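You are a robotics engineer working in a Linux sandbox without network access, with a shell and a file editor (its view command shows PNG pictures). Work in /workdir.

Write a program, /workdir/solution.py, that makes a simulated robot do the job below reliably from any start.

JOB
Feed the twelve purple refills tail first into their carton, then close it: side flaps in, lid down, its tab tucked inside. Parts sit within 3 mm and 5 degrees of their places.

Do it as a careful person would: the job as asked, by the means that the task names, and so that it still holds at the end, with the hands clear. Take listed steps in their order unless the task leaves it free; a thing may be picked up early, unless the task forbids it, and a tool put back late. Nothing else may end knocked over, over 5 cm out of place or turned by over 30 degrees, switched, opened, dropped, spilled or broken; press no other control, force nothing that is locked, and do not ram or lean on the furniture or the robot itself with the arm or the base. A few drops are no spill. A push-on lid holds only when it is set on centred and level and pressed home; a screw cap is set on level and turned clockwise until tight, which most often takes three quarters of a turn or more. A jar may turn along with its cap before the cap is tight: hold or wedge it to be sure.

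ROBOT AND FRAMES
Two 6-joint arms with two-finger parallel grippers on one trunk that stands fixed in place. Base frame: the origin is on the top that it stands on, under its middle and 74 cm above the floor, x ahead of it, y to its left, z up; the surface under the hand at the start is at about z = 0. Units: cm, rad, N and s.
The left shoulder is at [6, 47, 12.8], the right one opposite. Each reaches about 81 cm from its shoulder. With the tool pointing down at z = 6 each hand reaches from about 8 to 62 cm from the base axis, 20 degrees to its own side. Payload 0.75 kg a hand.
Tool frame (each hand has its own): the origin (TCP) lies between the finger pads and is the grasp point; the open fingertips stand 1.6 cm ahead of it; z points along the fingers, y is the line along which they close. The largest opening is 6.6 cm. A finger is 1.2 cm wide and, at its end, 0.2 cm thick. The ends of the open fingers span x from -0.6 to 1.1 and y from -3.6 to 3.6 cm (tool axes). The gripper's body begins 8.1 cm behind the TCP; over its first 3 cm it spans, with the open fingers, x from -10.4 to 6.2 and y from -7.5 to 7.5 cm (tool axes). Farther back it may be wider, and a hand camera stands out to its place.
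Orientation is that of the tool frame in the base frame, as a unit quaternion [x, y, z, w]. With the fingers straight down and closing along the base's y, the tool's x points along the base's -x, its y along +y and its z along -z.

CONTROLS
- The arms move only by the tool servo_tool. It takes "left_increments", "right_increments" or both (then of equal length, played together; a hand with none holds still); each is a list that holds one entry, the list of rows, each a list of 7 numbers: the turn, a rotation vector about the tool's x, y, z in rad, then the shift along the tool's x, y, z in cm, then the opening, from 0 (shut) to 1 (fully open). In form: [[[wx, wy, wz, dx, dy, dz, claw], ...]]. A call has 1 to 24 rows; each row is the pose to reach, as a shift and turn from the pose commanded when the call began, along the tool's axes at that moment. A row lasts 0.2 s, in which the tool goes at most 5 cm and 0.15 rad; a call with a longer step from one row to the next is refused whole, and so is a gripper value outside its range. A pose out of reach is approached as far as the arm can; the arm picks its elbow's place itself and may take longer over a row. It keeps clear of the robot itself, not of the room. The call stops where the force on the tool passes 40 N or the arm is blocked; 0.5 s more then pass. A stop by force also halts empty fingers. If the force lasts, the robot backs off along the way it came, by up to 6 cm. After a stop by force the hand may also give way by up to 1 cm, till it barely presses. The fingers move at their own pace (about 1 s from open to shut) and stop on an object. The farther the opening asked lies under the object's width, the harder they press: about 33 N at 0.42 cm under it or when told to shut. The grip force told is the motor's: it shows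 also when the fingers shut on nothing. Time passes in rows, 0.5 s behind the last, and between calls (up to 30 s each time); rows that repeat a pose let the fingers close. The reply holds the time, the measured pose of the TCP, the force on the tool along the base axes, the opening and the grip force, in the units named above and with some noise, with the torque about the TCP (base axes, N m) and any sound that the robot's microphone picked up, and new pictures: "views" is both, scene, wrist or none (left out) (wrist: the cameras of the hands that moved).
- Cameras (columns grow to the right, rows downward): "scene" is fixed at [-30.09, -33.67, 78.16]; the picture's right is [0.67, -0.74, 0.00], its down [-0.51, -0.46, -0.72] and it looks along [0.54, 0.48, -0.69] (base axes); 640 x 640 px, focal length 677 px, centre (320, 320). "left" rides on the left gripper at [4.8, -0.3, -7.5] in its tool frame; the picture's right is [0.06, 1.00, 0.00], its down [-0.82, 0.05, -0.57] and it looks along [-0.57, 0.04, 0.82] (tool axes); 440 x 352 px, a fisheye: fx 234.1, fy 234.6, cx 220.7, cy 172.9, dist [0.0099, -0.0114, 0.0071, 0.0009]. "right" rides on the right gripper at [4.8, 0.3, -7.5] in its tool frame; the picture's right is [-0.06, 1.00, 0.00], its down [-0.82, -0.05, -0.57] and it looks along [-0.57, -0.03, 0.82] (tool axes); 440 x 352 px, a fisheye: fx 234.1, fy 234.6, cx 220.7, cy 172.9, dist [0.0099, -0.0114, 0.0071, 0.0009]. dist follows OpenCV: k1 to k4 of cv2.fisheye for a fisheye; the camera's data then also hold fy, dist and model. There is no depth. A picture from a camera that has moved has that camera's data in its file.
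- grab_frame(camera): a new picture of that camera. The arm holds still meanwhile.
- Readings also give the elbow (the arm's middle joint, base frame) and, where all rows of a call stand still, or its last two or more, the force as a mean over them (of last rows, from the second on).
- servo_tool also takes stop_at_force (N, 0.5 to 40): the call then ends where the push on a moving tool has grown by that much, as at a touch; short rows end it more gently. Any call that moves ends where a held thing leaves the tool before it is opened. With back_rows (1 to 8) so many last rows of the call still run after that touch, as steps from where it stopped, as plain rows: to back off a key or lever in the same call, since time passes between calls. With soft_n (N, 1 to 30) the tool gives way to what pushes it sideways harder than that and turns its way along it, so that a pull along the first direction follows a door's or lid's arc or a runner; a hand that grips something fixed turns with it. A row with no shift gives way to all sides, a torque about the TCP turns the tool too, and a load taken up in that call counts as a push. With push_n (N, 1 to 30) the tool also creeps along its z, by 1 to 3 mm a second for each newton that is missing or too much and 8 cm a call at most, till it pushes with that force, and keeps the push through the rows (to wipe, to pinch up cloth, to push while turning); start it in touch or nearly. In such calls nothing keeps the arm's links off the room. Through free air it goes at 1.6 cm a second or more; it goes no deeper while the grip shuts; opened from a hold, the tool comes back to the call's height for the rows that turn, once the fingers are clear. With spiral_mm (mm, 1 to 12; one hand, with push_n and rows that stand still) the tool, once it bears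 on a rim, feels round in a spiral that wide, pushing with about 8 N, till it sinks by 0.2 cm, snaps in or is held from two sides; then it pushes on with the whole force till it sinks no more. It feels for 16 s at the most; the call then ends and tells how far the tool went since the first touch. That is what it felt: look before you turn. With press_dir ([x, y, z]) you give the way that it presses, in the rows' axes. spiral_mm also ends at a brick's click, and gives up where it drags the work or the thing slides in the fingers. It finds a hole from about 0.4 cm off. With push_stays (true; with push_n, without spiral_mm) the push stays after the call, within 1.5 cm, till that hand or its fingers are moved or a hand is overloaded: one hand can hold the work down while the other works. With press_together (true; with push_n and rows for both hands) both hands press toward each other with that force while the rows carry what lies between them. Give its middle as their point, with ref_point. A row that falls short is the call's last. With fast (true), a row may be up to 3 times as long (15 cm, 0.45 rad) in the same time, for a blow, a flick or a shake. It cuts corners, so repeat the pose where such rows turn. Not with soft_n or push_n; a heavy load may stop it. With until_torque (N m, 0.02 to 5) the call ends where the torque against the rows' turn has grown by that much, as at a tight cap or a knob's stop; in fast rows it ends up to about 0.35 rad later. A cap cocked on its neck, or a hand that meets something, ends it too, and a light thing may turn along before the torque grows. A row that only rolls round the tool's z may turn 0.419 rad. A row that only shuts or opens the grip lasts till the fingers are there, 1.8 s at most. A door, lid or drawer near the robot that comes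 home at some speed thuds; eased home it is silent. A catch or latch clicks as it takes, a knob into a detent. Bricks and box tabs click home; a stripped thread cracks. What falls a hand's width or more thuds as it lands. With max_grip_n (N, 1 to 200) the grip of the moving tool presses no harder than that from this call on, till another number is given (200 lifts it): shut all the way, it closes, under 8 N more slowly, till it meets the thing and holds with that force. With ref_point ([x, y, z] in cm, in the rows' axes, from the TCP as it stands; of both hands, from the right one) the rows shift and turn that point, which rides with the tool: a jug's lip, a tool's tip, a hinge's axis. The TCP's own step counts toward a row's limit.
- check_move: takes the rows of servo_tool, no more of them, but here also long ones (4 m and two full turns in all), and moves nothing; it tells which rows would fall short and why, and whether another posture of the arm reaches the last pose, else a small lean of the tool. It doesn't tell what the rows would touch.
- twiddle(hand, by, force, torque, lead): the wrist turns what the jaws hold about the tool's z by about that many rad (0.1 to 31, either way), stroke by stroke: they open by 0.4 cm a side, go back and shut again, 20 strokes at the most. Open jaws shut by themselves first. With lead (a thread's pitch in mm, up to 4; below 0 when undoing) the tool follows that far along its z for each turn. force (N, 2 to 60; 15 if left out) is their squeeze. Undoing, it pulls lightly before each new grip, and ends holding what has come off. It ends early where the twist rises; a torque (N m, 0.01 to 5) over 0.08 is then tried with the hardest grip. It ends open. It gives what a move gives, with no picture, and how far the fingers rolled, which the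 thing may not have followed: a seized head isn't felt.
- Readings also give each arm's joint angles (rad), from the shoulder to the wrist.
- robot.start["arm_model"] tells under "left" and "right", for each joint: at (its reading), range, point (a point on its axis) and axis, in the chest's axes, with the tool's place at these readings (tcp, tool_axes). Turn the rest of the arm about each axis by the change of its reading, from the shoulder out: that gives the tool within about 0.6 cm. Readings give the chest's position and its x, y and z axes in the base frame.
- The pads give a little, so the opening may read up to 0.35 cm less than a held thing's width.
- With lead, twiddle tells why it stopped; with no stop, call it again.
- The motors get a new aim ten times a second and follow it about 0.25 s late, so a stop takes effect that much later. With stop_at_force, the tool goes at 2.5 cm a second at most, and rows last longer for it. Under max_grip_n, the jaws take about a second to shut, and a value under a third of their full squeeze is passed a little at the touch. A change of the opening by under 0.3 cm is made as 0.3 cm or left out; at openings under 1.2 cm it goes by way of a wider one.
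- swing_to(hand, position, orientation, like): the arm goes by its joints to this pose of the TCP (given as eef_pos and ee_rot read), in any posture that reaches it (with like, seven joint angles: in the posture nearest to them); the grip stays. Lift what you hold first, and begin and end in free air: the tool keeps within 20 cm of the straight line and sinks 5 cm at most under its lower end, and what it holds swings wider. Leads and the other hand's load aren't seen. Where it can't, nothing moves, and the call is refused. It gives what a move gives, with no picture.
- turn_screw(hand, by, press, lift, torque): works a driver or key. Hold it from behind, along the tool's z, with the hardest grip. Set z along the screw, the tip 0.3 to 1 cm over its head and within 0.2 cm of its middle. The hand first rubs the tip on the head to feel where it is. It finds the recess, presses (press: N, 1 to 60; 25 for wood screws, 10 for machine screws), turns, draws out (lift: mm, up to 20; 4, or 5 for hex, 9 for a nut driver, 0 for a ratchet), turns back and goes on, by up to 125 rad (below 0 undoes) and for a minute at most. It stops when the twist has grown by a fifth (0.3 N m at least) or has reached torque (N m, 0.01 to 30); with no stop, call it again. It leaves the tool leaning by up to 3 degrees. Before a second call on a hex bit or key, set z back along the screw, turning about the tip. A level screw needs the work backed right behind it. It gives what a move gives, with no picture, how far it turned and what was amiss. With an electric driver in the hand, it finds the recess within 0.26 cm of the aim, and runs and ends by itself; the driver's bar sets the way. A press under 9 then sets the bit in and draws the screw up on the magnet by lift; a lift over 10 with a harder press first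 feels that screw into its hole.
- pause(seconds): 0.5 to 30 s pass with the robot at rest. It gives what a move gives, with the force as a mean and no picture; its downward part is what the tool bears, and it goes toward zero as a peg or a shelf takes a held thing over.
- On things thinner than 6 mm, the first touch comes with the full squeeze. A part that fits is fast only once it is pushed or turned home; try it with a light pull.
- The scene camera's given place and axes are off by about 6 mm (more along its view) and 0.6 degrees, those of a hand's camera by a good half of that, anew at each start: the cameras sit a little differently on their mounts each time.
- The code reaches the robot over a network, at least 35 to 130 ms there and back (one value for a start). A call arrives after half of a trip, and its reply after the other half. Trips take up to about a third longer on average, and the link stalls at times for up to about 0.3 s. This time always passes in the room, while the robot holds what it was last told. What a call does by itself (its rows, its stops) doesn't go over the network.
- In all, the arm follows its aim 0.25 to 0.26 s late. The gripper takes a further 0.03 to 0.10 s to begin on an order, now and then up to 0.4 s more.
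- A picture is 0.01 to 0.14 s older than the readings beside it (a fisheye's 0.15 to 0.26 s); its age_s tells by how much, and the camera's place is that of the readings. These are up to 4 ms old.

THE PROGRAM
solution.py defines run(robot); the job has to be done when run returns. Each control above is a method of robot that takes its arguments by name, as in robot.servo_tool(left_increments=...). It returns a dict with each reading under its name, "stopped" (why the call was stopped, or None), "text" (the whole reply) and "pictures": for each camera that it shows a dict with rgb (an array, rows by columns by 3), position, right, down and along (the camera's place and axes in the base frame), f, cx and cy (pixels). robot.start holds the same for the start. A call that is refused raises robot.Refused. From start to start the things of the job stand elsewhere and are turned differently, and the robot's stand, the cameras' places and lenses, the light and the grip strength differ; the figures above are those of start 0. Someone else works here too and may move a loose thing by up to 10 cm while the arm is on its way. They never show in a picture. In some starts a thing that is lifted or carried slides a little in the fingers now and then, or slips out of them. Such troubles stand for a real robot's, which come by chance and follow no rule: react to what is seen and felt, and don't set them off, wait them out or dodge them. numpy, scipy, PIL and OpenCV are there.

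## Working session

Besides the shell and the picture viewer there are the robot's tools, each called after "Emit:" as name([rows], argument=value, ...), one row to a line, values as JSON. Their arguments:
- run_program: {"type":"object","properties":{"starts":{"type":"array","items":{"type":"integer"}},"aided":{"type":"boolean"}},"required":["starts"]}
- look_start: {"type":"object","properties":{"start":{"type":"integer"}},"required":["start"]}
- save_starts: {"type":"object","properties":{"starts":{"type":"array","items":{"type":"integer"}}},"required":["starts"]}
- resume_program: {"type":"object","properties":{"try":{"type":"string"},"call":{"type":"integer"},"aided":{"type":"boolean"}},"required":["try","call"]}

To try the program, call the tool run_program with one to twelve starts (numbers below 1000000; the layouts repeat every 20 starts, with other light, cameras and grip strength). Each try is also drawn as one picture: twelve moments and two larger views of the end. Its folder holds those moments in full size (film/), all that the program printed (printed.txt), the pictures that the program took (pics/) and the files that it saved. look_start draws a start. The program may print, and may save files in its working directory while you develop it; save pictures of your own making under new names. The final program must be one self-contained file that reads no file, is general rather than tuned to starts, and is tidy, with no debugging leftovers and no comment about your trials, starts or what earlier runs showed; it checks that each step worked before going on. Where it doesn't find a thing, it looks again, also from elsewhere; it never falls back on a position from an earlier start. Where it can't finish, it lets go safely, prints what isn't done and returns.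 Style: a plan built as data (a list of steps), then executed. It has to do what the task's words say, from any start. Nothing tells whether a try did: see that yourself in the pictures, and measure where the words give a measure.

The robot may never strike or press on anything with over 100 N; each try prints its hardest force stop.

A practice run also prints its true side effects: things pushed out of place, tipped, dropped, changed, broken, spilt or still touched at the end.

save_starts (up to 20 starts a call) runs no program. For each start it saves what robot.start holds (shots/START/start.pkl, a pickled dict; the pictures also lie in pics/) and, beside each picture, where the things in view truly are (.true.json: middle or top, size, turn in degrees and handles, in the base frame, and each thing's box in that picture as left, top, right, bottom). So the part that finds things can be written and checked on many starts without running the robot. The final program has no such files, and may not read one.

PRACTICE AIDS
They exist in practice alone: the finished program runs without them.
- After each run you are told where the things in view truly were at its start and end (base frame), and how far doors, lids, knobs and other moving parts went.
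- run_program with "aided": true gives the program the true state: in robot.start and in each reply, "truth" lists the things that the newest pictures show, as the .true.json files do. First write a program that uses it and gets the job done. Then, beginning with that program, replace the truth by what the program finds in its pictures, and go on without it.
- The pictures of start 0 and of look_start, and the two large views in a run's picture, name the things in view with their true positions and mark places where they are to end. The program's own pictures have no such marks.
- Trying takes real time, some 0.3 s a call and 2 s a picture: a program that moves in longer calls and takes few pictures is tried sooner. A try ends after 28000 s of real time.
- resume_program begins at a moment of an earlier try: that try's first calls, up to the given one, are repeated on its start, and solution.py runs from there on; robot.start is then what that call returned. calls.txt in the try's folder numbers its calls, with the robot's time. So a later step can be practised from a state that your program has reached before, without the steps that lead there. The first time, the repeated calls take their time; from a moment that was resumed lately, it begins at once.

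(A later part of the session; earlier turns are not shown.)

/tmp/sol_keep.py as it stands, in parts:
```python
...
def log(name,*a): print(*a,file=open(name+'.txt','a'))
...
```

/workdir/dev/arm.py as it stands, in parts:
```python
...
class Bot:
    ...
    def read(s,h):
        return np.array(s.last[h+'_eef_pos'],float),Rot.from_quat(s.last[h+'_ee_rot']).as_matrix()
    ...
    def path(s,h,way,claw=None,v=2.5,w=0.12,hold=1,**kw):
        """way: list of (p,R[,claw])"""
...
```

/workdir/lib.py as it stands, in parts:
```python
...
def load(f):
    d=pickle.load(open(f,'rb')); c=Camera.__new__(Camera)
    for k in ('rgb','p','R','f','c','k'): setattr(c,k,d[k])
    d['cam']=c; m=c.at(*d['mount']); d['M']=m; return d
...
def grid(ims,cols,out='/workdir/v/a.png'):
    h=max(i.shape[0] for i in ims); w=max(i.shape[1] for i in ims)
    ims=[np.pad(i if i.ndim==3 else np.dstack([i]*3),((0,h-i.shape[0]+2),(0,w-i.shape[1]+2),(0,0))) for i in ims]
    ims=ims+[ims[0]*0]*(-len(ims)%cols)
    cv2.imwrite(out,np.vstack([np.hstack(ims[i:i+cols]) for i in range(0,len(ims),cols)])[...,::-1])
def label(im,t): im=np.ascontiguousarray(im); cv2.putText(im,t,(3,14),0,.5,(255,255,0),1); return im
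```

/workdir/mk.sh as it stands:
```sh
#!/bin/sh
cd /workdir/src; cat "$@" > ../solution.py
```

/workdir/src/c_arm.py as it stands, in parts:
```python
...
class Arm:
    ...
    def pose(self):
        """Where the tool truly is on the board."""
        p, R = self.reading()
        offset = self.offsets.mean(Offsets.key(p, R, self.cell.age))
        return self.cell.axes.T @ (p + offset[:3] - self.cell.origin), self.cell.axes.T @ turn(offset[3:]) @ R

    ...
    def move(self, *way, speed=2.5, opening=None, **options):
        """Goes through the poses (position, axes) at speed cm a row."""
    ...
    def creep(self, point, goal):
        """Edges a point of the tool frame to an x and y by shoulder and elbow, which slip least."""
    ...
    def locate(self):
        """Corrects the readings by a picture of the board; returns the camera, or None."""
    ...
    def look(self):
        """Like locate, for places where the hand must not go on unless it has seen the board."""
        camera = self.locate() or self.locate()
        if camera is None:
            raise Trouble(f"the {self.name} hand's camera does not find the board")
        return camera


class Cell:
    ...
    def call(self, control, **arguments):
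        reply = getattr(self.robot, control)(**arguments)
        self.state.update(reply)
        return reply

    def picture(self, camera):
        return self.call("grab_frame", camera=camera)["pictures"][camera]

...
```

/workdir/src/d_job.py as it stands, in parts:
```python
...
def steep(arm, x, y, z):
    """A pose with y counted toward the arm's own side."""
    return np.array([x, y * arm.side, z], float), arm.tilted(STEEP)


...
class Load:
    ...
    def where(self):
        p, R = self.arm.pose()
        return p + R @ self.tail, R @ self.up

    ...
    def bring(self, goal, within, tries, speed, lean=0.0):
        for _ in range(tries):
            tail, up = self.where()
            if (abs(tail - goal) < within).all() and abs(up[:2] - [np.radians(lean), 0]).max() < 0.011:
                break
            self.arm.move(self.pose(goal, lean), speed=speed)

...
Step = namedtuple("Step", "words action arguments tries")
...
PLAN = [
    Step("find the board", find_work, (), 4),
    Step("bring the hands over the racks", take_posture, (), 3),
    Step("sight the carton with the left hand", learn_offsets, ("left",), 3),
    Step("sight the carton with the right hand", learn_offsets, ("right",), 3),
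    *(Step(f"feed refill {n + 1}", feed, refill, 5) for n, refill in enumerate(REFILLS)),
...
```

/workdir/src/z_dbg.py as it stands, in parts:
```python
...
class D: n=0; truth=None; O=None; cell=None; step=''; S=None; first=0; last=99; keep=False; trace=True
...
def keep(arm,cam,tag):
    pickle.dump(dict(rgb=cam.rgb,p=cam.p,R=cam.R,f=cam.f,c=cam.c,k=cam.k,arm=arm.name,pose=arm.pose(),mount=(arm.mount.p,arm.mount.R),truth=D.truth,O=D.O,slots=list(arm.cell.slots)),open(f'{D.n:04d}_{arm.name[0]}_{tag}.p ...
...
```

View /workdir/v/a.png

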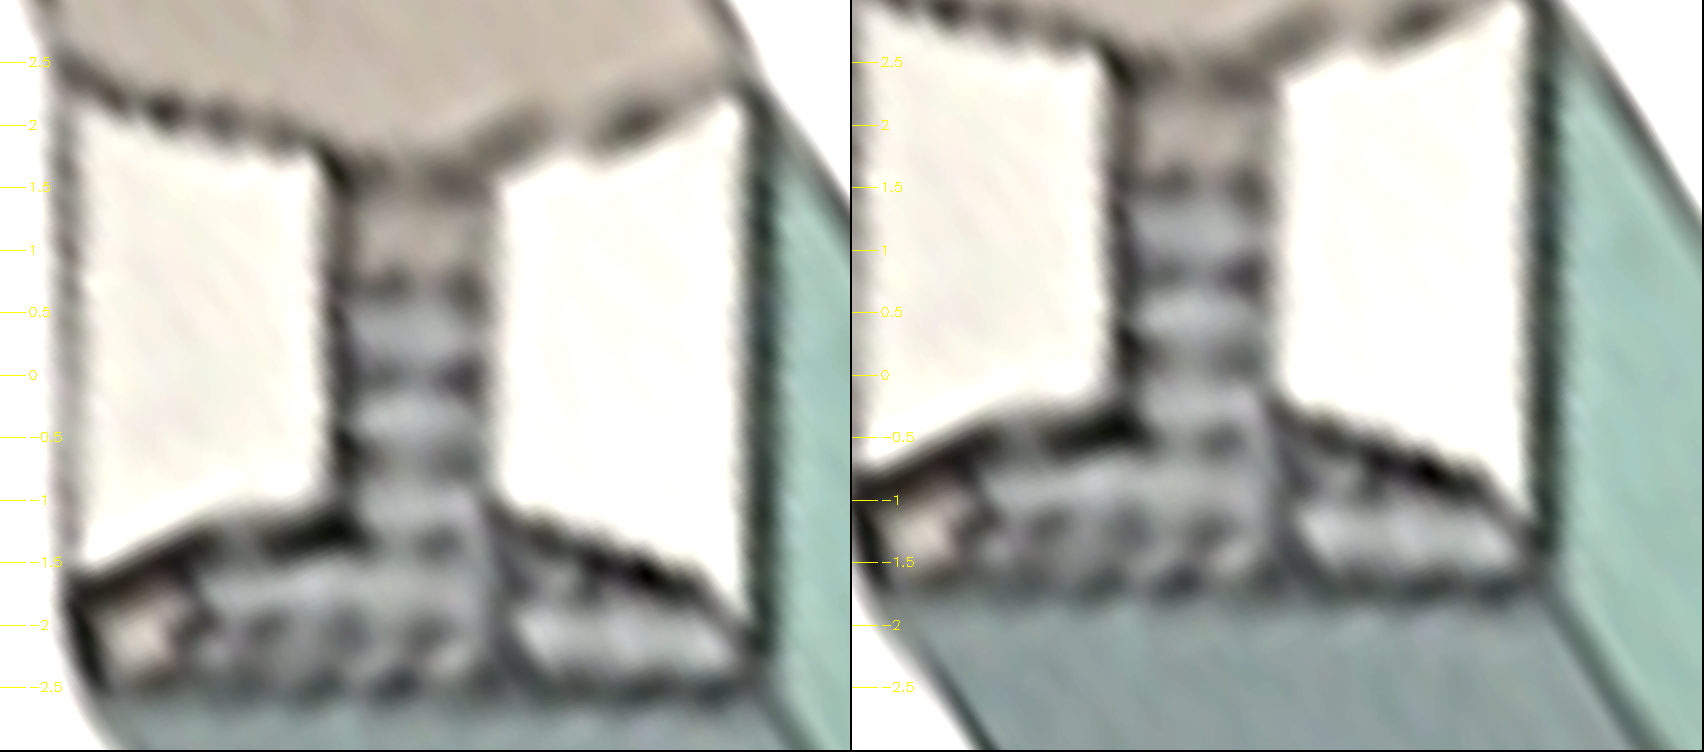

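```bash
cd /workdir; grep 'feed refill' runs/045_start1747/log.txt | cut -d' ' -f4- | tr -d '()' ; cat runs/045_start1747/held.txt | head -24 | cut -c1-90; for d in runs/0[0-4]*; do [ -f $d/solution.py ] && echo "${d#runs/} $(grep -m1 -E '^LEAN' $d/solution.py | cut -c1-14)"; done | awk '{r=substr($1,1,3); if(r!=p) printf "%s:%s ", r, $4; p=r}'; echo; python3 - <<'E'
import pickle,glob
d=pickle.load(open(sorted(glob.glob('/workdir/runs/048_start3136/*top.pkl'))[-1],'rb'))
for t in d['truth']: print({k:v for k,v in t.items() if k!='box'})
E
```

```text
1 1.9 -1.0|90
2 1.9 -1.0|90 1.2 1.0|90
3 1.9 -1.0|90 1.5 1.0|88 0.6 1.2|91
4 1.9 -1.0|90 0.7 -1.2|90 1.4 1.1|90 1.0 1.2|90
5 2.0 -1.0|90 1.1 -1.1|89 0.5 -1.3|89 1.5 1.0|90 1.0 1.2|90
6 2.0 -0.9|90 1.1 -1.0|88 0.5 -1.2|88 1.5 1.2|89 1.1 1.3|89 0.1 1.2|88
7 2.0 -0.9|90 1.1 -1.0|88 0.5 -1.2|88 1.5 1.2|89 1.1 1.3|89 0.1 1.2|88 -0.3 1.3|88
8 2.1 -1.1|90 1.3 -1.3|90 0.6 -1.3|90 -0.3 -1.2|90 1.6 1.0|90 1.1 1.2|90 0.3 1.2|90 -0.3 1.2|90
9 2.1 -1.1|90 1.4 -1.3|90 0.8 -1.3|90 0.0 -1.3|89 -0.7 -1.2|90 1.7 1.1|90 1.1 1.2|90 0.5 1.2|89 -0.2 1.2|89
10 2.0 -0.9|90 1.3 -1.2|90 0.6 -1.2|90 -0.2 -1.2|90 -0.7 -1.1|90 1.7 1.2|90 1.1 1.3|90 0.4 1.3|90 -0.3 1.3|90 -1.2 1.3|88
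11 2.0 -0.9|90 1.3 -1.2|89 0.7 -1.2|89 0.0 -1.2|88 -0.5 -1.1|88 1.6 1.2|90 1.1 1.3|90 0.4 1.3|89 -0.2 1.3|89 -1.1 1.3|87 -1.6 1.2|86
12 2.0 -1.0|90 1.3 -1.3|90 0.6 -1.3|90 -0.2 -1.3|90 -0.7 -1.2|90 -1.9 -0.8|90 1.6 1.1|90 1.1 1.2|90 0.3 1.2|90 -0.3 1.2|90 -1.0 1.2|90 -1.7 1.1|90
37 feed refill 1 l mouth [ 0.4  -0.16 -0.2 ] 90 w 0.26 31N
41 feed refill 1 l low [0.08 0.26 1.24] 89 w 0.26 31N
66 feed refill 2 r mouth [-0.13  0.11 -0.17] 89 w 0.19 31N
75 feed refill 2 r low [-0.34 -0.33  1.01] 88 w 0.19 31N
99 feed refill 3 r mouth [-0.09  0.13 -0.15] 90 w 0.19 31N
107 feed refill 3 r low [-0.36 -0.12  1.04] 88 w 0.19 31N
135 feed refill 4 l mouth [ 0.35 -0.12 -0.12] 90 w 0.26 31N
141 feed refill 4 l low [-0.19  0.24  1.17] 89 w 0.26 31N
162 feed refill 5 l mouth [ 0.34 -0.1  -0.13] 90 w 0.26 30N
166 feed refill 5 l low [-0.09  0.33  0.73] 89 w 0.26 31N
188 feed refill 6 r mouth [-0.07  0.1  -0.15] 89 w 0.19 31N
193 feed refill 6 r low [-0.41 -0.2   0.69] 88 w 0.19 32N
225 feed refill 7 r mouth [-0.14 -0.02 -0.09] 89 w 0.15 32N
229 feed refill 7 r low [ 0.11 -0.12  1.  ] 88 w 0.15 31N
253 feed refill 8 l mouth [ 0.39 -0.02 -0.11] 90 w 0.26 31N
261 feed refill 8 l low [-0.07  0.37  1.46] 89 w 0.26 31N
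288 feed refill 9 l mouth [ 0.24 -0.1  -0.08] 89 w 0.29 31N
296 feed refill 9 l mouth [ 0.44  0.1  -0.16] 91 w 0.29 31N
302 feed refill 9 l low [0.29 0.47 1.28] 89 w 0.29 31N
326 feed refill 10 r mouth [-0.11  0.09 -0.09] 89 w 0.17 32N
335 feed refill 10 r low [-0.2 -0.4  0.9] 88 w 0.17 31N
357 feed refill 11 r mouth [-0.09  0.01 -0.35] 90 w 0.15 30N
365 feed refill 11 r low [-0.06 -0.24  0.67] 88 w 0.15 31N
390 feed refill 12 l mouth [ 0.34 -0.17 -0.16] 90 w 0.26 31N
003: 004: 005: 006: 007: 008: 009: 010: 011: 012: 013: 014: 015: 016: 017: 018: 019: 020: 021: 022: 023: 024: 025: 026: 027: 028: 029: 030: 031: 032: 033: 034: 035: 036: 037: 038: 039: 040:1.8 041:1.8 042:1.8 043:1.8 044:1.8 045:1.8 046:1.8 047:2.1 048:2.1 
{'name': 'purple ink carton lid', 'centre': [18.8, 5.5, 20.3], 'handles': [[16.9, 5.5, 20.4]], 'moves': 'turns', 'axis': [0.0, 1.0, 0.0], 'pivot': [20.8, 5.5, 20.1], 'now': 0.0, 'shut_open': [0.0, 150.0]}
{'name': 'purple ink carton right flap', 'centre': [18.9, 3.8, 20.2], 'handles': [[18.7, 4.6, 20.3]], 'moves': 'turns', 'axis': [1.0, 0.0, 0.0], 'pivot': [18.7, 2.8, 20.1], 'now': 1.4, 'shut_open': [0.0, 140.0]}
{'name': 'purple ink carton tuck tab', 'centre': [16.6, 5.5, 19.7], 'handles': [[16.5, 5.5, 19.1]], 'moves': 'turns', 'axis': [0.0, -1.0, 0.0], 'pivot': [16.7, 5.5, 20.3], 'now': 83.0, 'shut_open': [100.0, 0.0]}
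{'name': 'purple ink refill carton', 'centre': [18.7, 5.5, 10.7], 'size': [5.4, 4.7, 18.8], 'yaw': -90.0, 'tilt': 0, 'foot_top_z': [1.3, 20.1]}
{'name': 'refill packing board', 'centre': [18.8, 5.5, 3.5], 'size': [54.0, 17.0, 6.9], 'yaw': -90.0, 'tilt': 0, 'foot_top_z': [0.0, 6.9]}
{'name': 'refill carton leaflet', 'centre': [44.9, 9.9, 13.3], 'size': [42.0, 19.3, 26.5], 'yaw': -89.0, 'tilt': 0, 'foot_top_z': [0.0, 26.5]}
```

```bash
cd /workdir; grep 'feed refill' runs/048_start3136/log.txt | cut -d' ' -f4- | tr -d '()' ; cat runs/048_start3136/held.txt | cut -c1-90; sed -n 30,100p runs/048_start3136/calls.txt | cut -c1-100
```

```text
1 1.7 -1.3|87
2 1.7 -1.3|87 1.5 1.2|86
3 1.7 -1.2|87 1.5 1.3|86 1.1 1.3|86
4 1.8 -1.3|88 1.0 -1.2|86 1.6 1.2|87 1.1 1.1|87
5 1.8 -1.3|88 1.0 -1.2|86 0.5 -1.1|85 1.6 1.2|87 1.1 1.1|87
6 1.9 -1.2|88 1.1 -1.0|87 0.6 -1.1|87 1.6 1.4|87 1.2 1.3|87 0.0 1.3|88
7 1.9 -1.2|88 1.1 -1.0|87 0.6 -1.1|87 1.7 1.4|87 1.2 1.3|87 0.3 1.3|86 -0.1 1.3|86
8 1.9 -1.3|88 1.1 -1.2|87 0.6 -1.3|87 -0.3 -0.9|85 1.6 1.2|87 1.1 1.2|87 0.4 1.2|86 -0.2 1.2|87
9 1.9 -1.3|88 1.1 -1.2|87 0.6 -1.3|87 -0.3 -0.9|86 -0.7 -1.3|86 1.6 1.2|87 1.1 1.2|87 0.4 1.2|86 -0.2 1.2|86
10 1.8 -1.3|88 1.1 -1.2|87 0.6 -1.3|87 -0.3 -0.9|87 -0.8 -1.3|86 1.6 1.2|87 1.1 1.2|87 0.4 1.2|86 -0.3 1.2|86 -1.0 1.1|86
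11 1.7 -1.3|88 1.0 -1.2|87 0.5 -1.3|87 -0.4 -0.9|86 -0.8 -1.3|86 1.5 1.2|87 1.0 1.2|87 0.3 1.1|86 -0.3 1.2|86 -1.0 1.0|86 -1.6 1.0|86
12 1.9 -1.3|88 1.2 -1.3|87 0.6 -1.3|87 -0.1 -1.0|87 -0.7 -1.3|87 -1.3 -1.3|86 1.7 1.2|88 1.2 1.2|88 0.5 1.2|87 0.0 1.2|87 -0.7 1.1|86 -1.4 1.1|86
43 feed refill 1 l mouth [-0.05 -0.13 -0.18] 90 w 0.18 33N
48 feed refill 1 l low [-0.38 -0.05  1.02] 88 w 0.18 33N
72 feed refill 2 r mouth [-0.26  0.15 -0.21] 90 w 0.18 33N
78 feed refill 2 r low [-0.4  -0.35  1.34] 88 w 0.18 33N
102 feed refill 3 r mouth [-0.2   0.11 -0.24] 90 w 0.18 33N
108 feed refill 3 r low [-0.34 -0.43  1.38] 88 w 0.18 33N
144 feed refill 4 l mouth [ 0.01 -0.14 -0.15] 90 w 0.18 33N
149 feed refill 4 l low [-0.25  0.07  0.93] 88 w 0.18 33N
177 feed refill 5 l mouth [-0.06 -0.05 -0.18] 90 w 0.15 33N
187 feed refill 5 l low [-0.38  0.19  0.9 ] 88 w 0.15 33N
210 feed refill 6 r mouth [-0.21  0.19 -0.17] 90 w 0.18 33N
215 feed refill 6 r low [-0.58 -0.27  1.37] 88 w 0.18 33N
241 feed refill 7 r mouth [-0.27  0.12 -0.16] 90 w 0.15 32N
245 feed refill 7 r low [-0.26 -0.44  1.33] 88 w 0.15 33N
268 feed refill 8 l mouth [ 0.03 -0.07 -0.36] 90 w 0.15 33N
273 feed refill 8 l low [-0.33 -0.    0.65] 88 w 0.15 32N
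298 feed refill 9 l mouth [-0.04 -0.15 -0.11] 90 w 0.18 33N
306 feed refill 9 l low [-0.27  0.36  0.58] 88 w 0.18 33N
328 feed refill 10 r mouth [-0.29  0.02 -0.13] 90 w 0.15 33N
338 feed refill 10 r low [-0.36 -0.43  1.37] 88 w 0.15 33N
364 feed refill 11 r mouth [-0.27  0.08 -0.13] 90 w 0.18 34N
369 feed refill 11 r low [-0.13 -0.4   0.99] 89 w 0.18 32N
392 feed refill 12 l mouth [-0.08 -0.14 -0.06] 90 w 0.18 33N
400 feed refill 12 l low [-0.04  0.36  0.85] 88 w 0.18 33N
30 37.0 s servo_tool
31 37.0 s grab_frame
32 37.6 s grab_frame
33 39.2 s servo_tool
34 40.2 s servo_tool
35 41.1 s servo_tool
36 41.2 s grab_frame
37 43.2 s servo_tool
38 45.1 s servo_tool
39 47.3 s servo_tool
40 50.1 s servo_tool
41 51.3 s servo_tool
42 51.3 s grab_frame
43 51.9 s grab_frame
44 53.1 s servo_tool
45 55.1 s servo_tool
46 59.0 s servo_tool
47 59.1 s grab_frame
48 60.5 s servo_tool
49 61.5 s servo_tool
50 62.4 s servo_tool
51 63.4 s servo_tool
52 64.4 s servo_tool
53 65.3 s servo_tool
54 66.3 s servo_tool
55 68.1 s servo_tool
56 69.4 s servo_tool
57 70.9 s servo_tool
58 71.0 s grab_frame
59 72.8 s servo_tool
60 74.8 s servo_tool
61 76.5 s servo_tool
62 76.6 s grab_frame
63 77.2 s grab_frame
64 78.7 s servo_tool
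65 78.8 s grab_frame
66 80.8 s servo_tool
67 82.6 s servo_tool
68 84.7 s servo_tool
69 87.7 s servo_tool
70 88.9 s servo_tool
71 88.9 s grab_frame
72 89.5 s grab_frame
73 90.7 s servo_tool
74 91.7 s servo_tool
75 93.7 s servo_tool
76 97.6 s servo_tool
77 97.7 s grab_frame
78 99.3 s servo_tool
79 100.3 s servo_tool
80 101.2 s servo_tool
81 102.2 s servo_tool
82 103.2 s servo_tool
83 104.8 s servo_tool
84 106.1 s servo_tool
85 107.1 s servo_tool
86 107.2 s grab_frame
87 109.0 s servo_tool
88 111.1 s servo_tool
89 111.2 s grab_frame
90 111.8 s grab_frame
91 112.9 s servo_tool
92 114.5 s servo_tool
93 115.4 s servo_tool
94 116.4 s servo_tool
95 116.5 s grab_frame
96 118.4 s servo_tool
97 120.2 s servo_tool
98 122.4 s servo_tool
99 125.3 s servo_tool
100 126.5 s servo_tool
```

```bash
cd /workdir; cat > t40.py <<'E'
exec(open('lib.py').read())
import re,os
ims=[]
for d in sys.argv[1:]:
    L=[l for l in open(d+'/log.txt') if 'feed refill 12' in l][-1]; n=int(L.split()[0])
    fs=sorted(f for f in glob.glob(d+'/pics/*_left.png') if int(os.path.basename(f).split('_')[0])<=n)
    f=fs[-1]; im=cv2.imread(f)[...,::-1]
    im=cv2.resize(im[60:230,130:310],None,fx=3.4,fy=3.4,interpolation=cv2.INTER_CUBIC); im=(255*(im/255)**.55).astype(np.uint8)
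    ims.append(label(im,f[5:]))
grid(ims,3)
E
python3 t40.py runs/048_start* runs/045_start1747 runs/045_start1505
```

```text
(no output)
```

View /workdir/v/a.png

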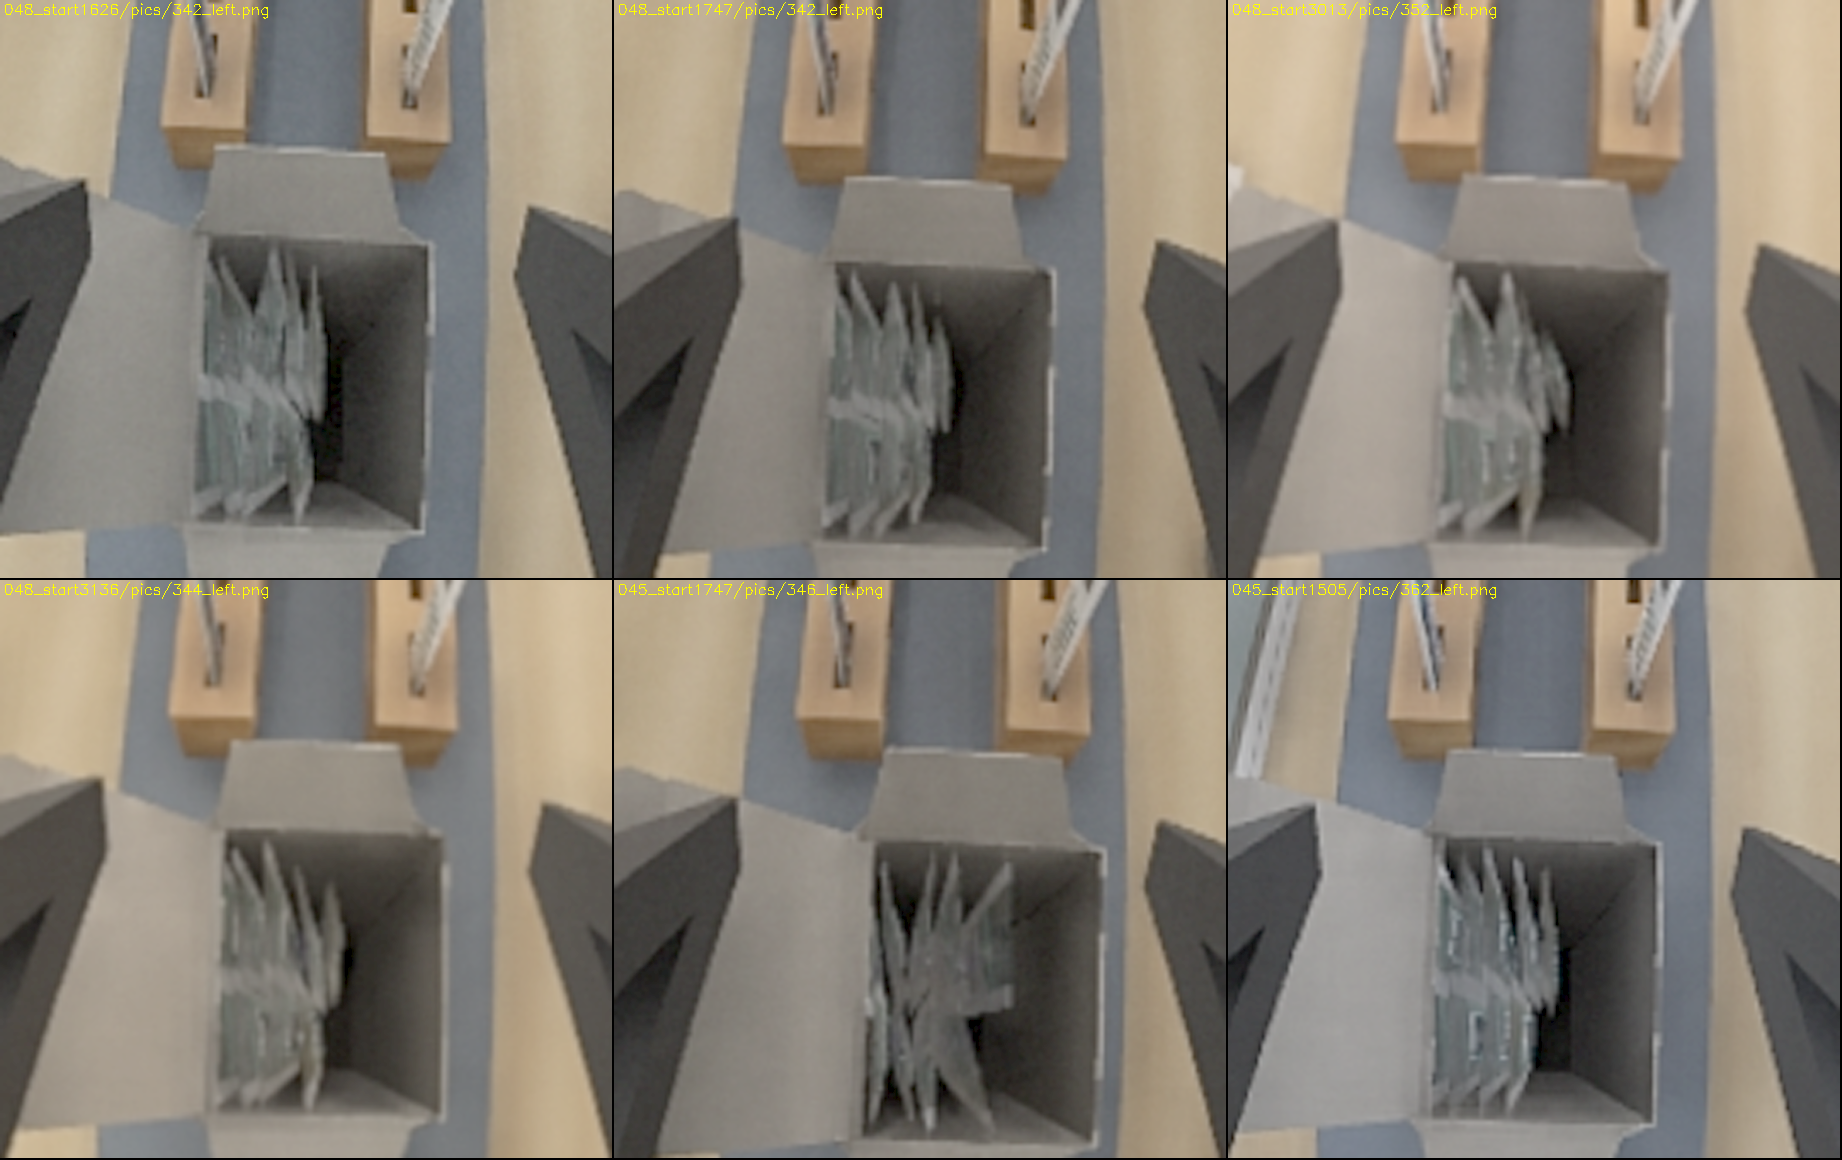

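```bash
cd /workdir; cat > src/y_fill.py <<'E'

# ---- fill study hooks
import json
_let_go=let_go
def dump(tag):
    if D.truth: log('truth',json.dumps(dict(tag=tag,n=D.n,O=D.O.tolist(),truth=D.truth)))
def let_go(arm,*a,**k):
    arm.cell.picture(arm.name); p,R=arm.pose(); tail,up=arm.load.where() if arm.load else (p*0,p*0)
    log('release',D.step,arm.name[0],tail,np.degrees(up[:2])); dump('held '+D.step)
    _let_go(arm,*a,**k); dump(D.step)
def close_up(cell,attempt):
    arm=cell.arms['left']
    for y,z in ((-1,27),(0.5,24.5)):
        arm.move(steep(arm,-0.5,y,z+1.5),opening=5.3); arm.move(steep(arm,-0.5,y,z),speed=1); cell.call('pause',seconds=1)
        keep(arm,arm.look(),'fill'); dump('end')
    arm.move(steep(arm,0,0,27),steep(arm,0,12,27))
def fill_only():
    PLAN[16:]=[Step('look',close_up,(),1)]
def fill_and_close():
    PLAN.insert(16,Step('look',close_up,(),1))
E
cat > src/e32.py <<'E'
fill_only()
E
./mk.sh a_geo.py b_board.py c_arm.py d_job.py z_dbg.py y_fill.py e32.py; python3 -c "import solution"
```

```text
(no output)
```

Emit:
run_program(starts=[3013,3136], aided=true)

```text
start 3013: the program ran to its end; ended at 529 s after 440 calls; force stops 0; side effects: none; picture: runs/049_start3013/film.png
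truly, at the start (base frame, cm): purple ink refill middle [14.8, 9.0, 10.3], turned 180.0 degrees; purple ink refill middle [22.8, 9.0, 10.3], turned 180.0 degrees; purple ink refill middle [14.8, 13.5, 10.3], turned 180.0 degrees; purple ink refill middle [22.8, 13.5, 10.3], turned 180.0 degrees; purple ink refill middle [14.8, 18.0, 10.3], turned 180.0 degrees; purple ink refill middle [22.8, 18.0, 10.3], turned 180.0 degrees; purple ink refill middle [14.8, -18.0, 10.3], turned 180.0 degrees; purple ink refill middle [22.8, -18.0, 10.3], turned 180.0 degrees; purple ink refill middle [14.8, -22.5, 10.3], turned 180.0 degrees; purple ink refill middle [22.8, -22.5, 10.3], turned 180.0 degrees; purple ink refill middle [14.8, -27.0, 10.3], turned 180.0 degrees; purple ink refill middle [22.8, -27.0, 10.3], turned 180.0 degrees; purple ink carton tuck tab middle [23.4, -4.5, 24.1], turned to 12.0 degrees (shut 100.0, open 0.0); purple ink carton right flap middle [19.0, -7.7, 21.0], turned to 118.0 degrees (shut 0.0, open 140.0); purple ink carton lid middle [22.0, -4.5, 21.7], turned to 122.0 degrees (shut 0.0, open 150.0); purple ink carton left flap middle [19.0, -1.4, 21.1], turned to 112.0 degrees (shut 0.0, open 140.0)
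truly, at the end (base frame, cm): purple ink refill middle [18.0, -5.7, 10.5], turned 171.0 degrees; purple ink refill middle [17.2, -5.8, 10.5], turned -178.0 degrees; purple ink refill middle [19.3, -5.6, 10.5], turned 173.0 degrees; purple ink refill middle [18.6, -5.7, 10.5], turned -173.0 degrees; purple ink refill middle [20.7, -5.2, 10.5], turned 172.0 degrees; purple ink refill middle [19.8, -5.8, 10.5], turned -179.0 degrees; purple ink refill middle [17.8, -3.3, 10.5], turned -180.0 degrees; purple ink refill middle [17.3, -3.4, 10.5], turned -169.0 degrees; purple ink refill middle [19.1, -3.3, 10.5], turned -179.0 degrees; purple ink refill middle [18.5, -3.3, 10.5], turned -174.0 degrees; purple ink refill middle [20.4, -3.3, 10.5], turned -179.0 degrees; purple ink refill middle [19.8, -3.3, 10.5], turned -169.0 degrees; purple ink carton left flap middle [18.9, -1.5, 21.1], turned to 112.1 degrees (shut 0.0, open 140.0); purple ink carton tuck tab middle [23.2, -4.5, 24.2], turned to 12.0 degrees (shut 100.0, open 0.0); purple ink carton lid middle [22.0, -4.5, 21.7], turned to 119.9 degrees (shut 0.0, open 150.0); purple ink carton right flap middle [19.0, -7.7, 21.0], turned to 118.1 degrees (shut 0.0, open 140.0)
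truly, parts that move: purple ink carton tuck tab turns from 100 (shut) to 0 (open) degrees: 12 at the start, 12 to 12 on the way, 12 at the end; purple ink carton right flap turns from 0 (shut) to 140 (open) degrees: 118 at the start, 118 to 118.1 on the way, 118.1 at the end; purple ink carton lid turns from 0 (shut) to 150 (open) degrees: 122 at the start, 119.9 to 122.2 on the way, 119.9 at the end; purple ink carton left flap turns from 0 (shut) to 140 (open) degrees: 112 at the start, 112 to 112.1 on the way, 112.1 at the end
Done: twelve refills are in the carton, and it is closed.
lef 112.1 lid 119.9 rig 118.1 tuc 12 [2. 0.]

start 3136: the program ran to its end; ended at 529 s after 441 calls; force stops 0; side effects: none; picture: runs/049_start3136/film.png
truly, at the start (base frame, cm): purple ink refill middle [14.8, 19.0, 10.3], turned 180.0 degrees; purple ink refill middle [22.8, 19.0, 10.3], turned 180.0 degrees; purple ink refill middle [14.8, 23.5, 10.3], turned 180.0 degrees; purple ink refill middle [22.8, 23.5, 10.3], turned 180.0 degrees; purple ink refill middle [14.8, 28.0, 10.3], turned 180.0 degrees; purple ink refill middle [22.8, 28.0, 10.3], turned 180.0 degrees; purple ink refill middle [14.8, -8.0, 10.3], turned 180.0 degrees; purple ink refill middle [22.8, -8.0, 10.3], turned 180.0 degrees; purple ink refill middle [14.8, -12.5, 10.3], turned 180.0 degrees; purple ink refill middle [22.8, -12.5, 10.3], turned 180.0 degrees; purple ink refill middle [14.8, -17.0, 10.3], turned 180.0 degrees; purple ink refill middle [22.8, -17.0, 10.3], turned 180.0 degrees; purple ink carton tuck tab middle [23.4, 5.5, 24.1], turned to 12.0 degrees (shut 100.0, open 0.0); purple ink carton right flap middle [19.0, 2.3, 21.0], turned to 118.0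 degrees (shut 0.0, open 140.0); purple ink carton lid middle [22.0, 5.5, 21.7], turned to 122.0 degrees (shut 0.0, open 150.0); purple ink carton left flap middle [19.0, 8.6, 21.1], turned to 112.0 degrees (shut 0.0, open 140.0)
truly, at the end (base frame, cm): purple ink refill middle [17.9, 4.3, 10.5], turned 179.0 degrees; purple ink refill middle [17.3, 4.4, 10.5], turned -174.0 degrees; purple ink refill middle [19.2, 4.3, 10.5], turned 180.0 degrees; purple ink refill middle [18.5, 4.4, 10.5], turned -173.0 degrees; purple ink refill middle [20.6, 4.3, 10.5], turned 179.0 degrees; purple ink refill middle [19.8, 4.5, 10.5], turned -171.0 degrees; purple ink refill middle [17.9, 6.8, 10.5], turned 174.0 degrees; purple ink refill middle [17.3, 6.8, 10.5], turned -178.0 degrees; purple ink refill middle [19.1, 6.8, 10.5], turned 173.0 degrees; purple ink refill middle [18.5, 6.8, 10.5], turned -179.0 degrees; purple ink refill middle [20.3, 6.1, 10.5], turned 174.0 degrees; purple ink refill middle [19.8, 6.8, 10.5], turned -177.0 degrees; purple ink carton left flap middle [18.9, 8.6, 21.1], turned to 112.1 degrees (shut 0.0, open 140.0); purple ink carton tuck tab middle [23.2, 5.6, 24.2], turned to 12.0 degrees (shut 100.0, open 0.0); purple ink carton lid middle [21.9, 5.6, 21.7], turned to 120.2 degrees (shut 0.0, open 150.0); purple ink carton right flap middle [18.9, 2.4, 21.0], turned to 118.1 degrees (shut 0.0, open 140.0)
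truly, parts that move: purple ink carton tuck tab turns from 100 (shut) to 0 (open) degrees: 12 at the start, 12 to 12 on the way, 12 at the end; purple ink carton right flap turns from 0 (shut) to 140 (open) degrees: 118 at the start, 118 to 118.1 on the way, 118.1 at the end; purple ink carton lid turns from 0 (shut) to 150 (open) degrees: 122 at the start, 120.2 to 122.5 on the way, 120.2 at the end; purple ink carton left flap turns from 0 (shut) to 140 (open) degrees: 112 at the start, 112 to 112.1 on the way, 112.1 at the end
Done: twelve refills are in the carton, and it is closed.
lef 112.1 lid 120.2 rig 118.1 tuc 12 [2.  0.1]
```

```bash
cd /workdir; cp -r src src_old3; python3 - <<'E'
exec(open('lib.py').read())
ims=pickle.load(open('v/sheet.pkl','rb'))
out=[label(cv2.resize(np.clip((i.astype(float)-30)*1.9,0,255).astype(np.uint8),None,fx=.25,fy=.25,interpolation=cv2.INTER_AREA),str(k)) for k,i in enumerate(ims)]
grid(out,9)
E
```

```text
(no output)
```

View /workdir/v/a.png

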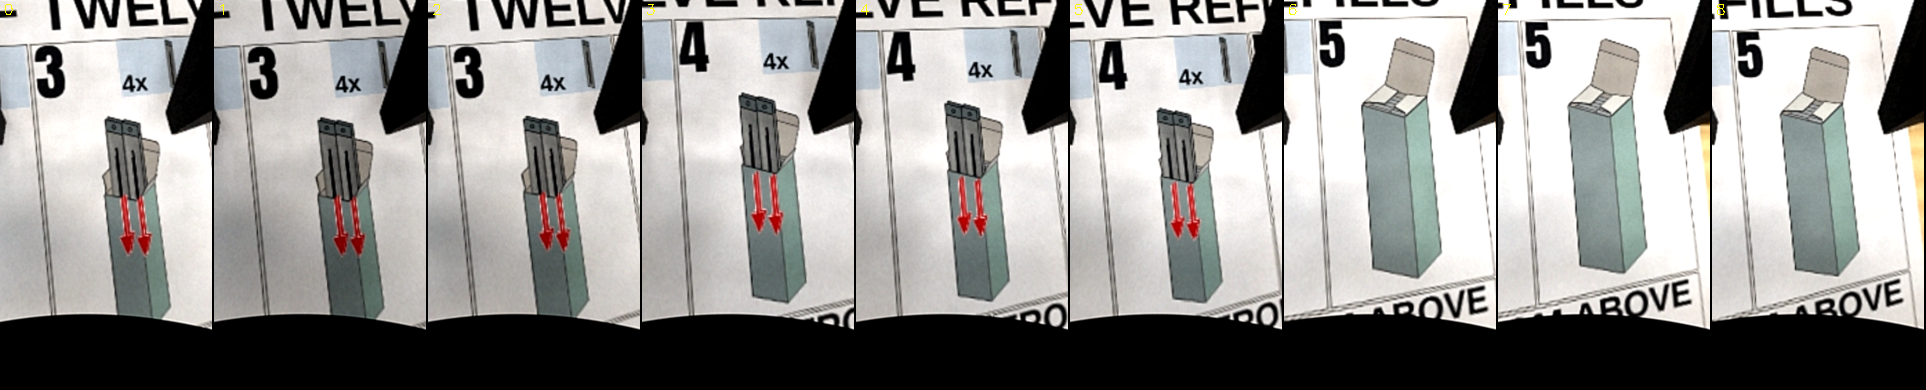

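```bash
cd /workdir; python3 - <<'E'
exec(open('lib.py').read())
ims=pickle.load(open('v/sheet.pkl','rb'))
def z(i,box,s=2.6): 
    a=ims[i][box[1]:box[3],box[0]:box[2]].astype(float); lo,hi=np.percentile(a,[.5,75])
    return cv2.resize(np.clip((a-lo)/(hi-lo)*255,0,255).astype(np.uint8),None,fx=s,fy=s,interpolation=cv2.INTER_CUBIC)
grid([z(1,(380,450,620,880)),z(4,(320,380,560,810)),z(7,(260,300,540,560))],3)
E
```

```text
(no output)
```

View /workdir/v/a.png

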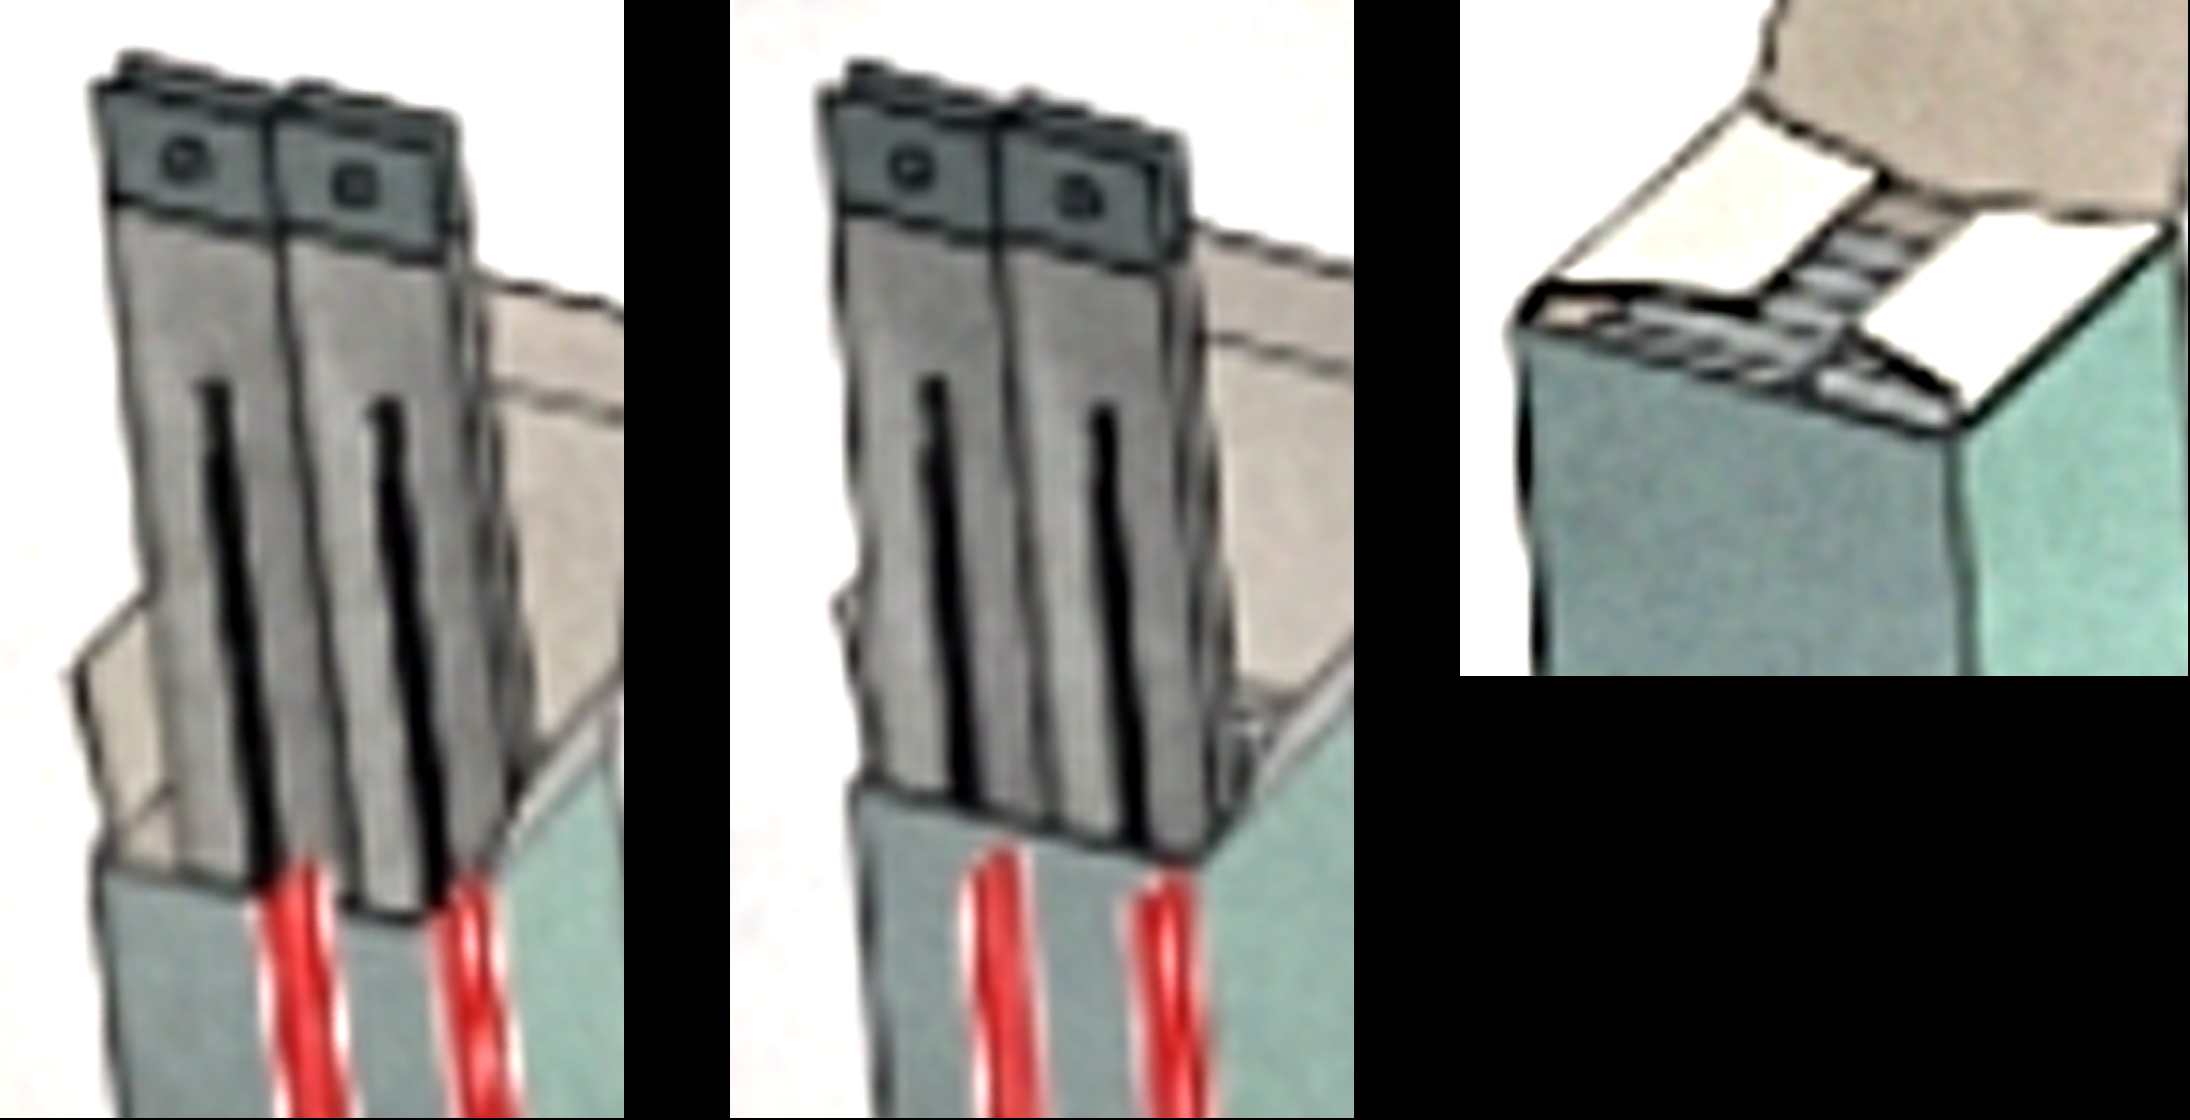

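```bash
cd /workdir; cat > src/e33.py <<'E'
LEAN=0.0
SIDE=1.33
def lower(load, x, y, height):
    arm = load.arm
    mouth, low, out = load.where()[0][0], max(x - 0.45, -2.0), np.sign(y)
    middle = mouth + (low - mouth) * (0.5 if low < mouth else 0.3)
    arm.move(load.pose([mouth, 0.9 * out, 17]), load.pose([middle, 1.05 * out, 14]),
             load.pose([low, 1.15 * out, 8]), load.pose([low, 1.15 * out, height + 0.9], LEAN), speed=0.8)
    arm.locate()
    load.bring([max(x - 0.3, -2.0), 1.2 * out, height], [0.25, 0.2, 0.3], 3, 0.4, LEAN)
    arm.creep(load.tail, [max(x - 0.3, -2.0), SIDE*out])
    arm.creep(load.tail, [x, SIDE*out])
_lg=let_go
def let_go(arm,tight): _lg(arm,False)
PLAN[4:16]=[Step(f"feed refill {n + 1}", feed, (("left","right")[n%2], max(-1.9,min(-0.2,1.73-0.69*(n//2)-0.7)), 1.73-0.69*(n//2), 5.6 if n<4 else 5.1), 5) for n in range(12)]
fill_only()
E
./mk.sh a_geo.py b_board.py c_arm.py d_job.py z_dbg.py y_fill.py e33.py; python3 -c "import solution"
cat > fs.py <<'E'
import sys,json,numpy as np
def pack(j):
    O=np.array(j['O']); T=j['truth']; c=None; top=None
    for t in T:
        if t['name'].endswith('refill carton'): c=np.array(t['centre'])-O
        if t['name'].endswith('lid'): top=np.array(t['pivot'])-O-[2.1,0,0]
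    R=[(*(np.array(t['centre'])-O),t['tilt'],(t['yaw']+360)%360-180) for t in T if t['name']=='purple ink refill' and abs(t['centre'][1]-O[1])<4]
    return c,top,sorted(R,key=lambda r:(r[1]>0,-r[0]))
def fmt(j):
    c,top,R=pack(j); f=lambda r:'%.1f,%.1f|%s%+d%s'%(r[0],abs(r[1]),'' if r[3]==90 else '%d'%r[3],r[4],'^%.1f'%(r[2]-10.5) if r[2]>10.7 else '')
    return ('c%.1f,%.1f'%tuple(c[:2]) if c is not None else '')+(' t%.1f,%.1f'%tuple(top[:2]) if top is not None else '')+' L '+' '.join(f(r) for r in R if r[1]<0)+' R '+' '.join(f(r) for r in R if r[1]>=0)
if __name__=='__main__':
    mode=sys.argv[1]
    for d in sys.argv[2:]:
        J=[json.loads(l) for l in open(d+'/truth.txt')]; print(d[5:])
        if mode=='end': print(' ',fmt([j for j in J if j['tag']=='end'][-1]))
        else:
            rel={' '.join(l.split()[:3]):l.split(' ',3)[3].strip() for l in open(d+'/release.txt')}
            for j in J:
                if j['tag'].startswith('held'):
                    if mode=='held': print('   held',rel.get(j['tag'][5:]),[('%.1f,%.1f,%.1f|%d%+d'%r) for r in pack(j)[2] if r[2]>11])
                else: print(' ',j['tag'].replace('feed refill ',''),fmt(j))
E
```

```text
(no output)
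```

Emit:
run_program(starts=[3013], aided=true)

```text
start 3013: the program ran to its end; ended at 449 s after 377 calls; force stops 0; side effects: none; picture: runs/050_start3013/film.png
truly, at the start (base frame, cm): purple ink refill middle [14.8, 9.0, 10.3], turned 180.0 degrees; purple ink refill middle [22.8, 9.0, 10.3], turned 180.0 degrees; purple ink refill middle [14.8, 13.5, 10.3], turned 180.0 degrees; purple ink refill middle [22.8, 13.5, 10.3], turned 180.0 degrees; purple ink refill middle [14.8, 18.0, 10.3], turned 180.0 degrees; purple ink refill middle [22.8, 18.0, 10.3], turned 180.0 degrees; purple ink refill middle [14.8, -18.0, 10.3], turned 180.0 degrees; purple ink refill middle [22.8, -18.0, 10.3], turned 180.0 degrees; purple ink refill middle [14.8, -22.5, 10.3], turned 180.0 degrees; purple ink refill middle [22.8, -22.5, 10.3], turned 180.0 degrees; purple ink refill middle [14.8, -27.0, 10.3], turned 180.0 degrees; purple ink refill middle [22.8, -27.0, 10.3], turned 180.0 degrees; purple ink carton tuck tab middle [23.4, -4.5, 24.1], turned to 12.0 degrees (shut 100.0, open 0.0); purple ink carton right flap middle [19.0, -7.7, 21.0], turned to 118.0 degrees (shut 0.0, open 140.0); purple ink carton lid middle [22.0, -4.5, 21.7], turned to 122.0 degrees (shut 0.0, open 150.0); purple ink carton left flap middle [19.0, -1.4, 21.1], turned to 112.0 degrees (shut 0.0, open 140.0)
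truly, at the end (base frame, cm): purple ink refill middle [14.8, 9.0, 10.3], turned 180.0 degrees; purple ink refill middle [22.8, 9.0, 10.3], turned 180.0 degrees; purple ink refill middle [20.1, -5.3, 10.5], turned 179.0 degrees; purple ink refill middle [19.4, -5.7, 10.5], turned -179.0 degrees; purple ink refill middle [17.1, -5.7, 10.5], turned 179.0 degrees; purple ink refill middle [18.7, -5.6, 10.4], turned -175.0 degrees; purple ink refill middle [14.8, -18.0, 10.3], turned 180.0 degrees; purple ink refill middle [23.0, -18.0, 10.3], turned 179.0 degrees; purple ink refill middle [19.9, -3.3, 10.5], turned 173.0 degrees; purple ink refill middle [22.0, -15.1, 7.7], turned -88.0 degrees; purple ink refill middle [17.1, -3.2, 10.5], turned 169.0 degrees; purple ink refill middle [18.9, -3.2, 10.4], turned 180.0 degrees; purple ink carton right flap middle [18.9, -7.6, 21.0], turned to 118.1 degrees (shut 0.0, open 140.0); purple ink carton tuck tab middle [23.2, -4.5, 24.3], turned to 12.0 degrees (shut 100.0, open 0.0); purple ink carton lid middle [21.9, -4.5, 21.7], turned to 119.4 degrees (shut 0.0, open 150.0); purple ink carton left flap middle [18.9, -1.4, 21.1], turned to 112.1 degrees (shut 0.0, open 140.0)
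truly, parts that move: purple ink carton tuck tab turns from 100 (shut) to 0 (open) degrees: 12 at the start, 12 to 12 on the way, 12 at the end; purple ink carton right flap turns from 0 (shut) to 140 (open) degrees: 118 at the start, 118 to 118.1 on the way, 118.1 at the end; purple ink carton lid turns from 0 (shut) to 150 (open) degrees: 122 at the start, 119.4 to 122.5 on the way, 119.4 at the end; purple ink carton left flap turns from 0 (shut) to 140 (open) degrees: 112 at the start, 112 to 112.1 on the way, 112.1 at the end
feed refill 8: the refill's tail has caught at the mouth
feed refill 8: the refill's tail has caught at the mouth
feed refill 8: the refill's tail has caught at the mouth
feed refill 8: the refill's tail has caught at the mouth
feed refill 8: the refill's tail has caught at the mouth
Not done: feed refill 8; feed refill 9; feed refill 10; feed refill 11; feed refill 12; look
lef 112.1 lid 119.6 rig 118.1 tuc 12 [2. 0.]
```

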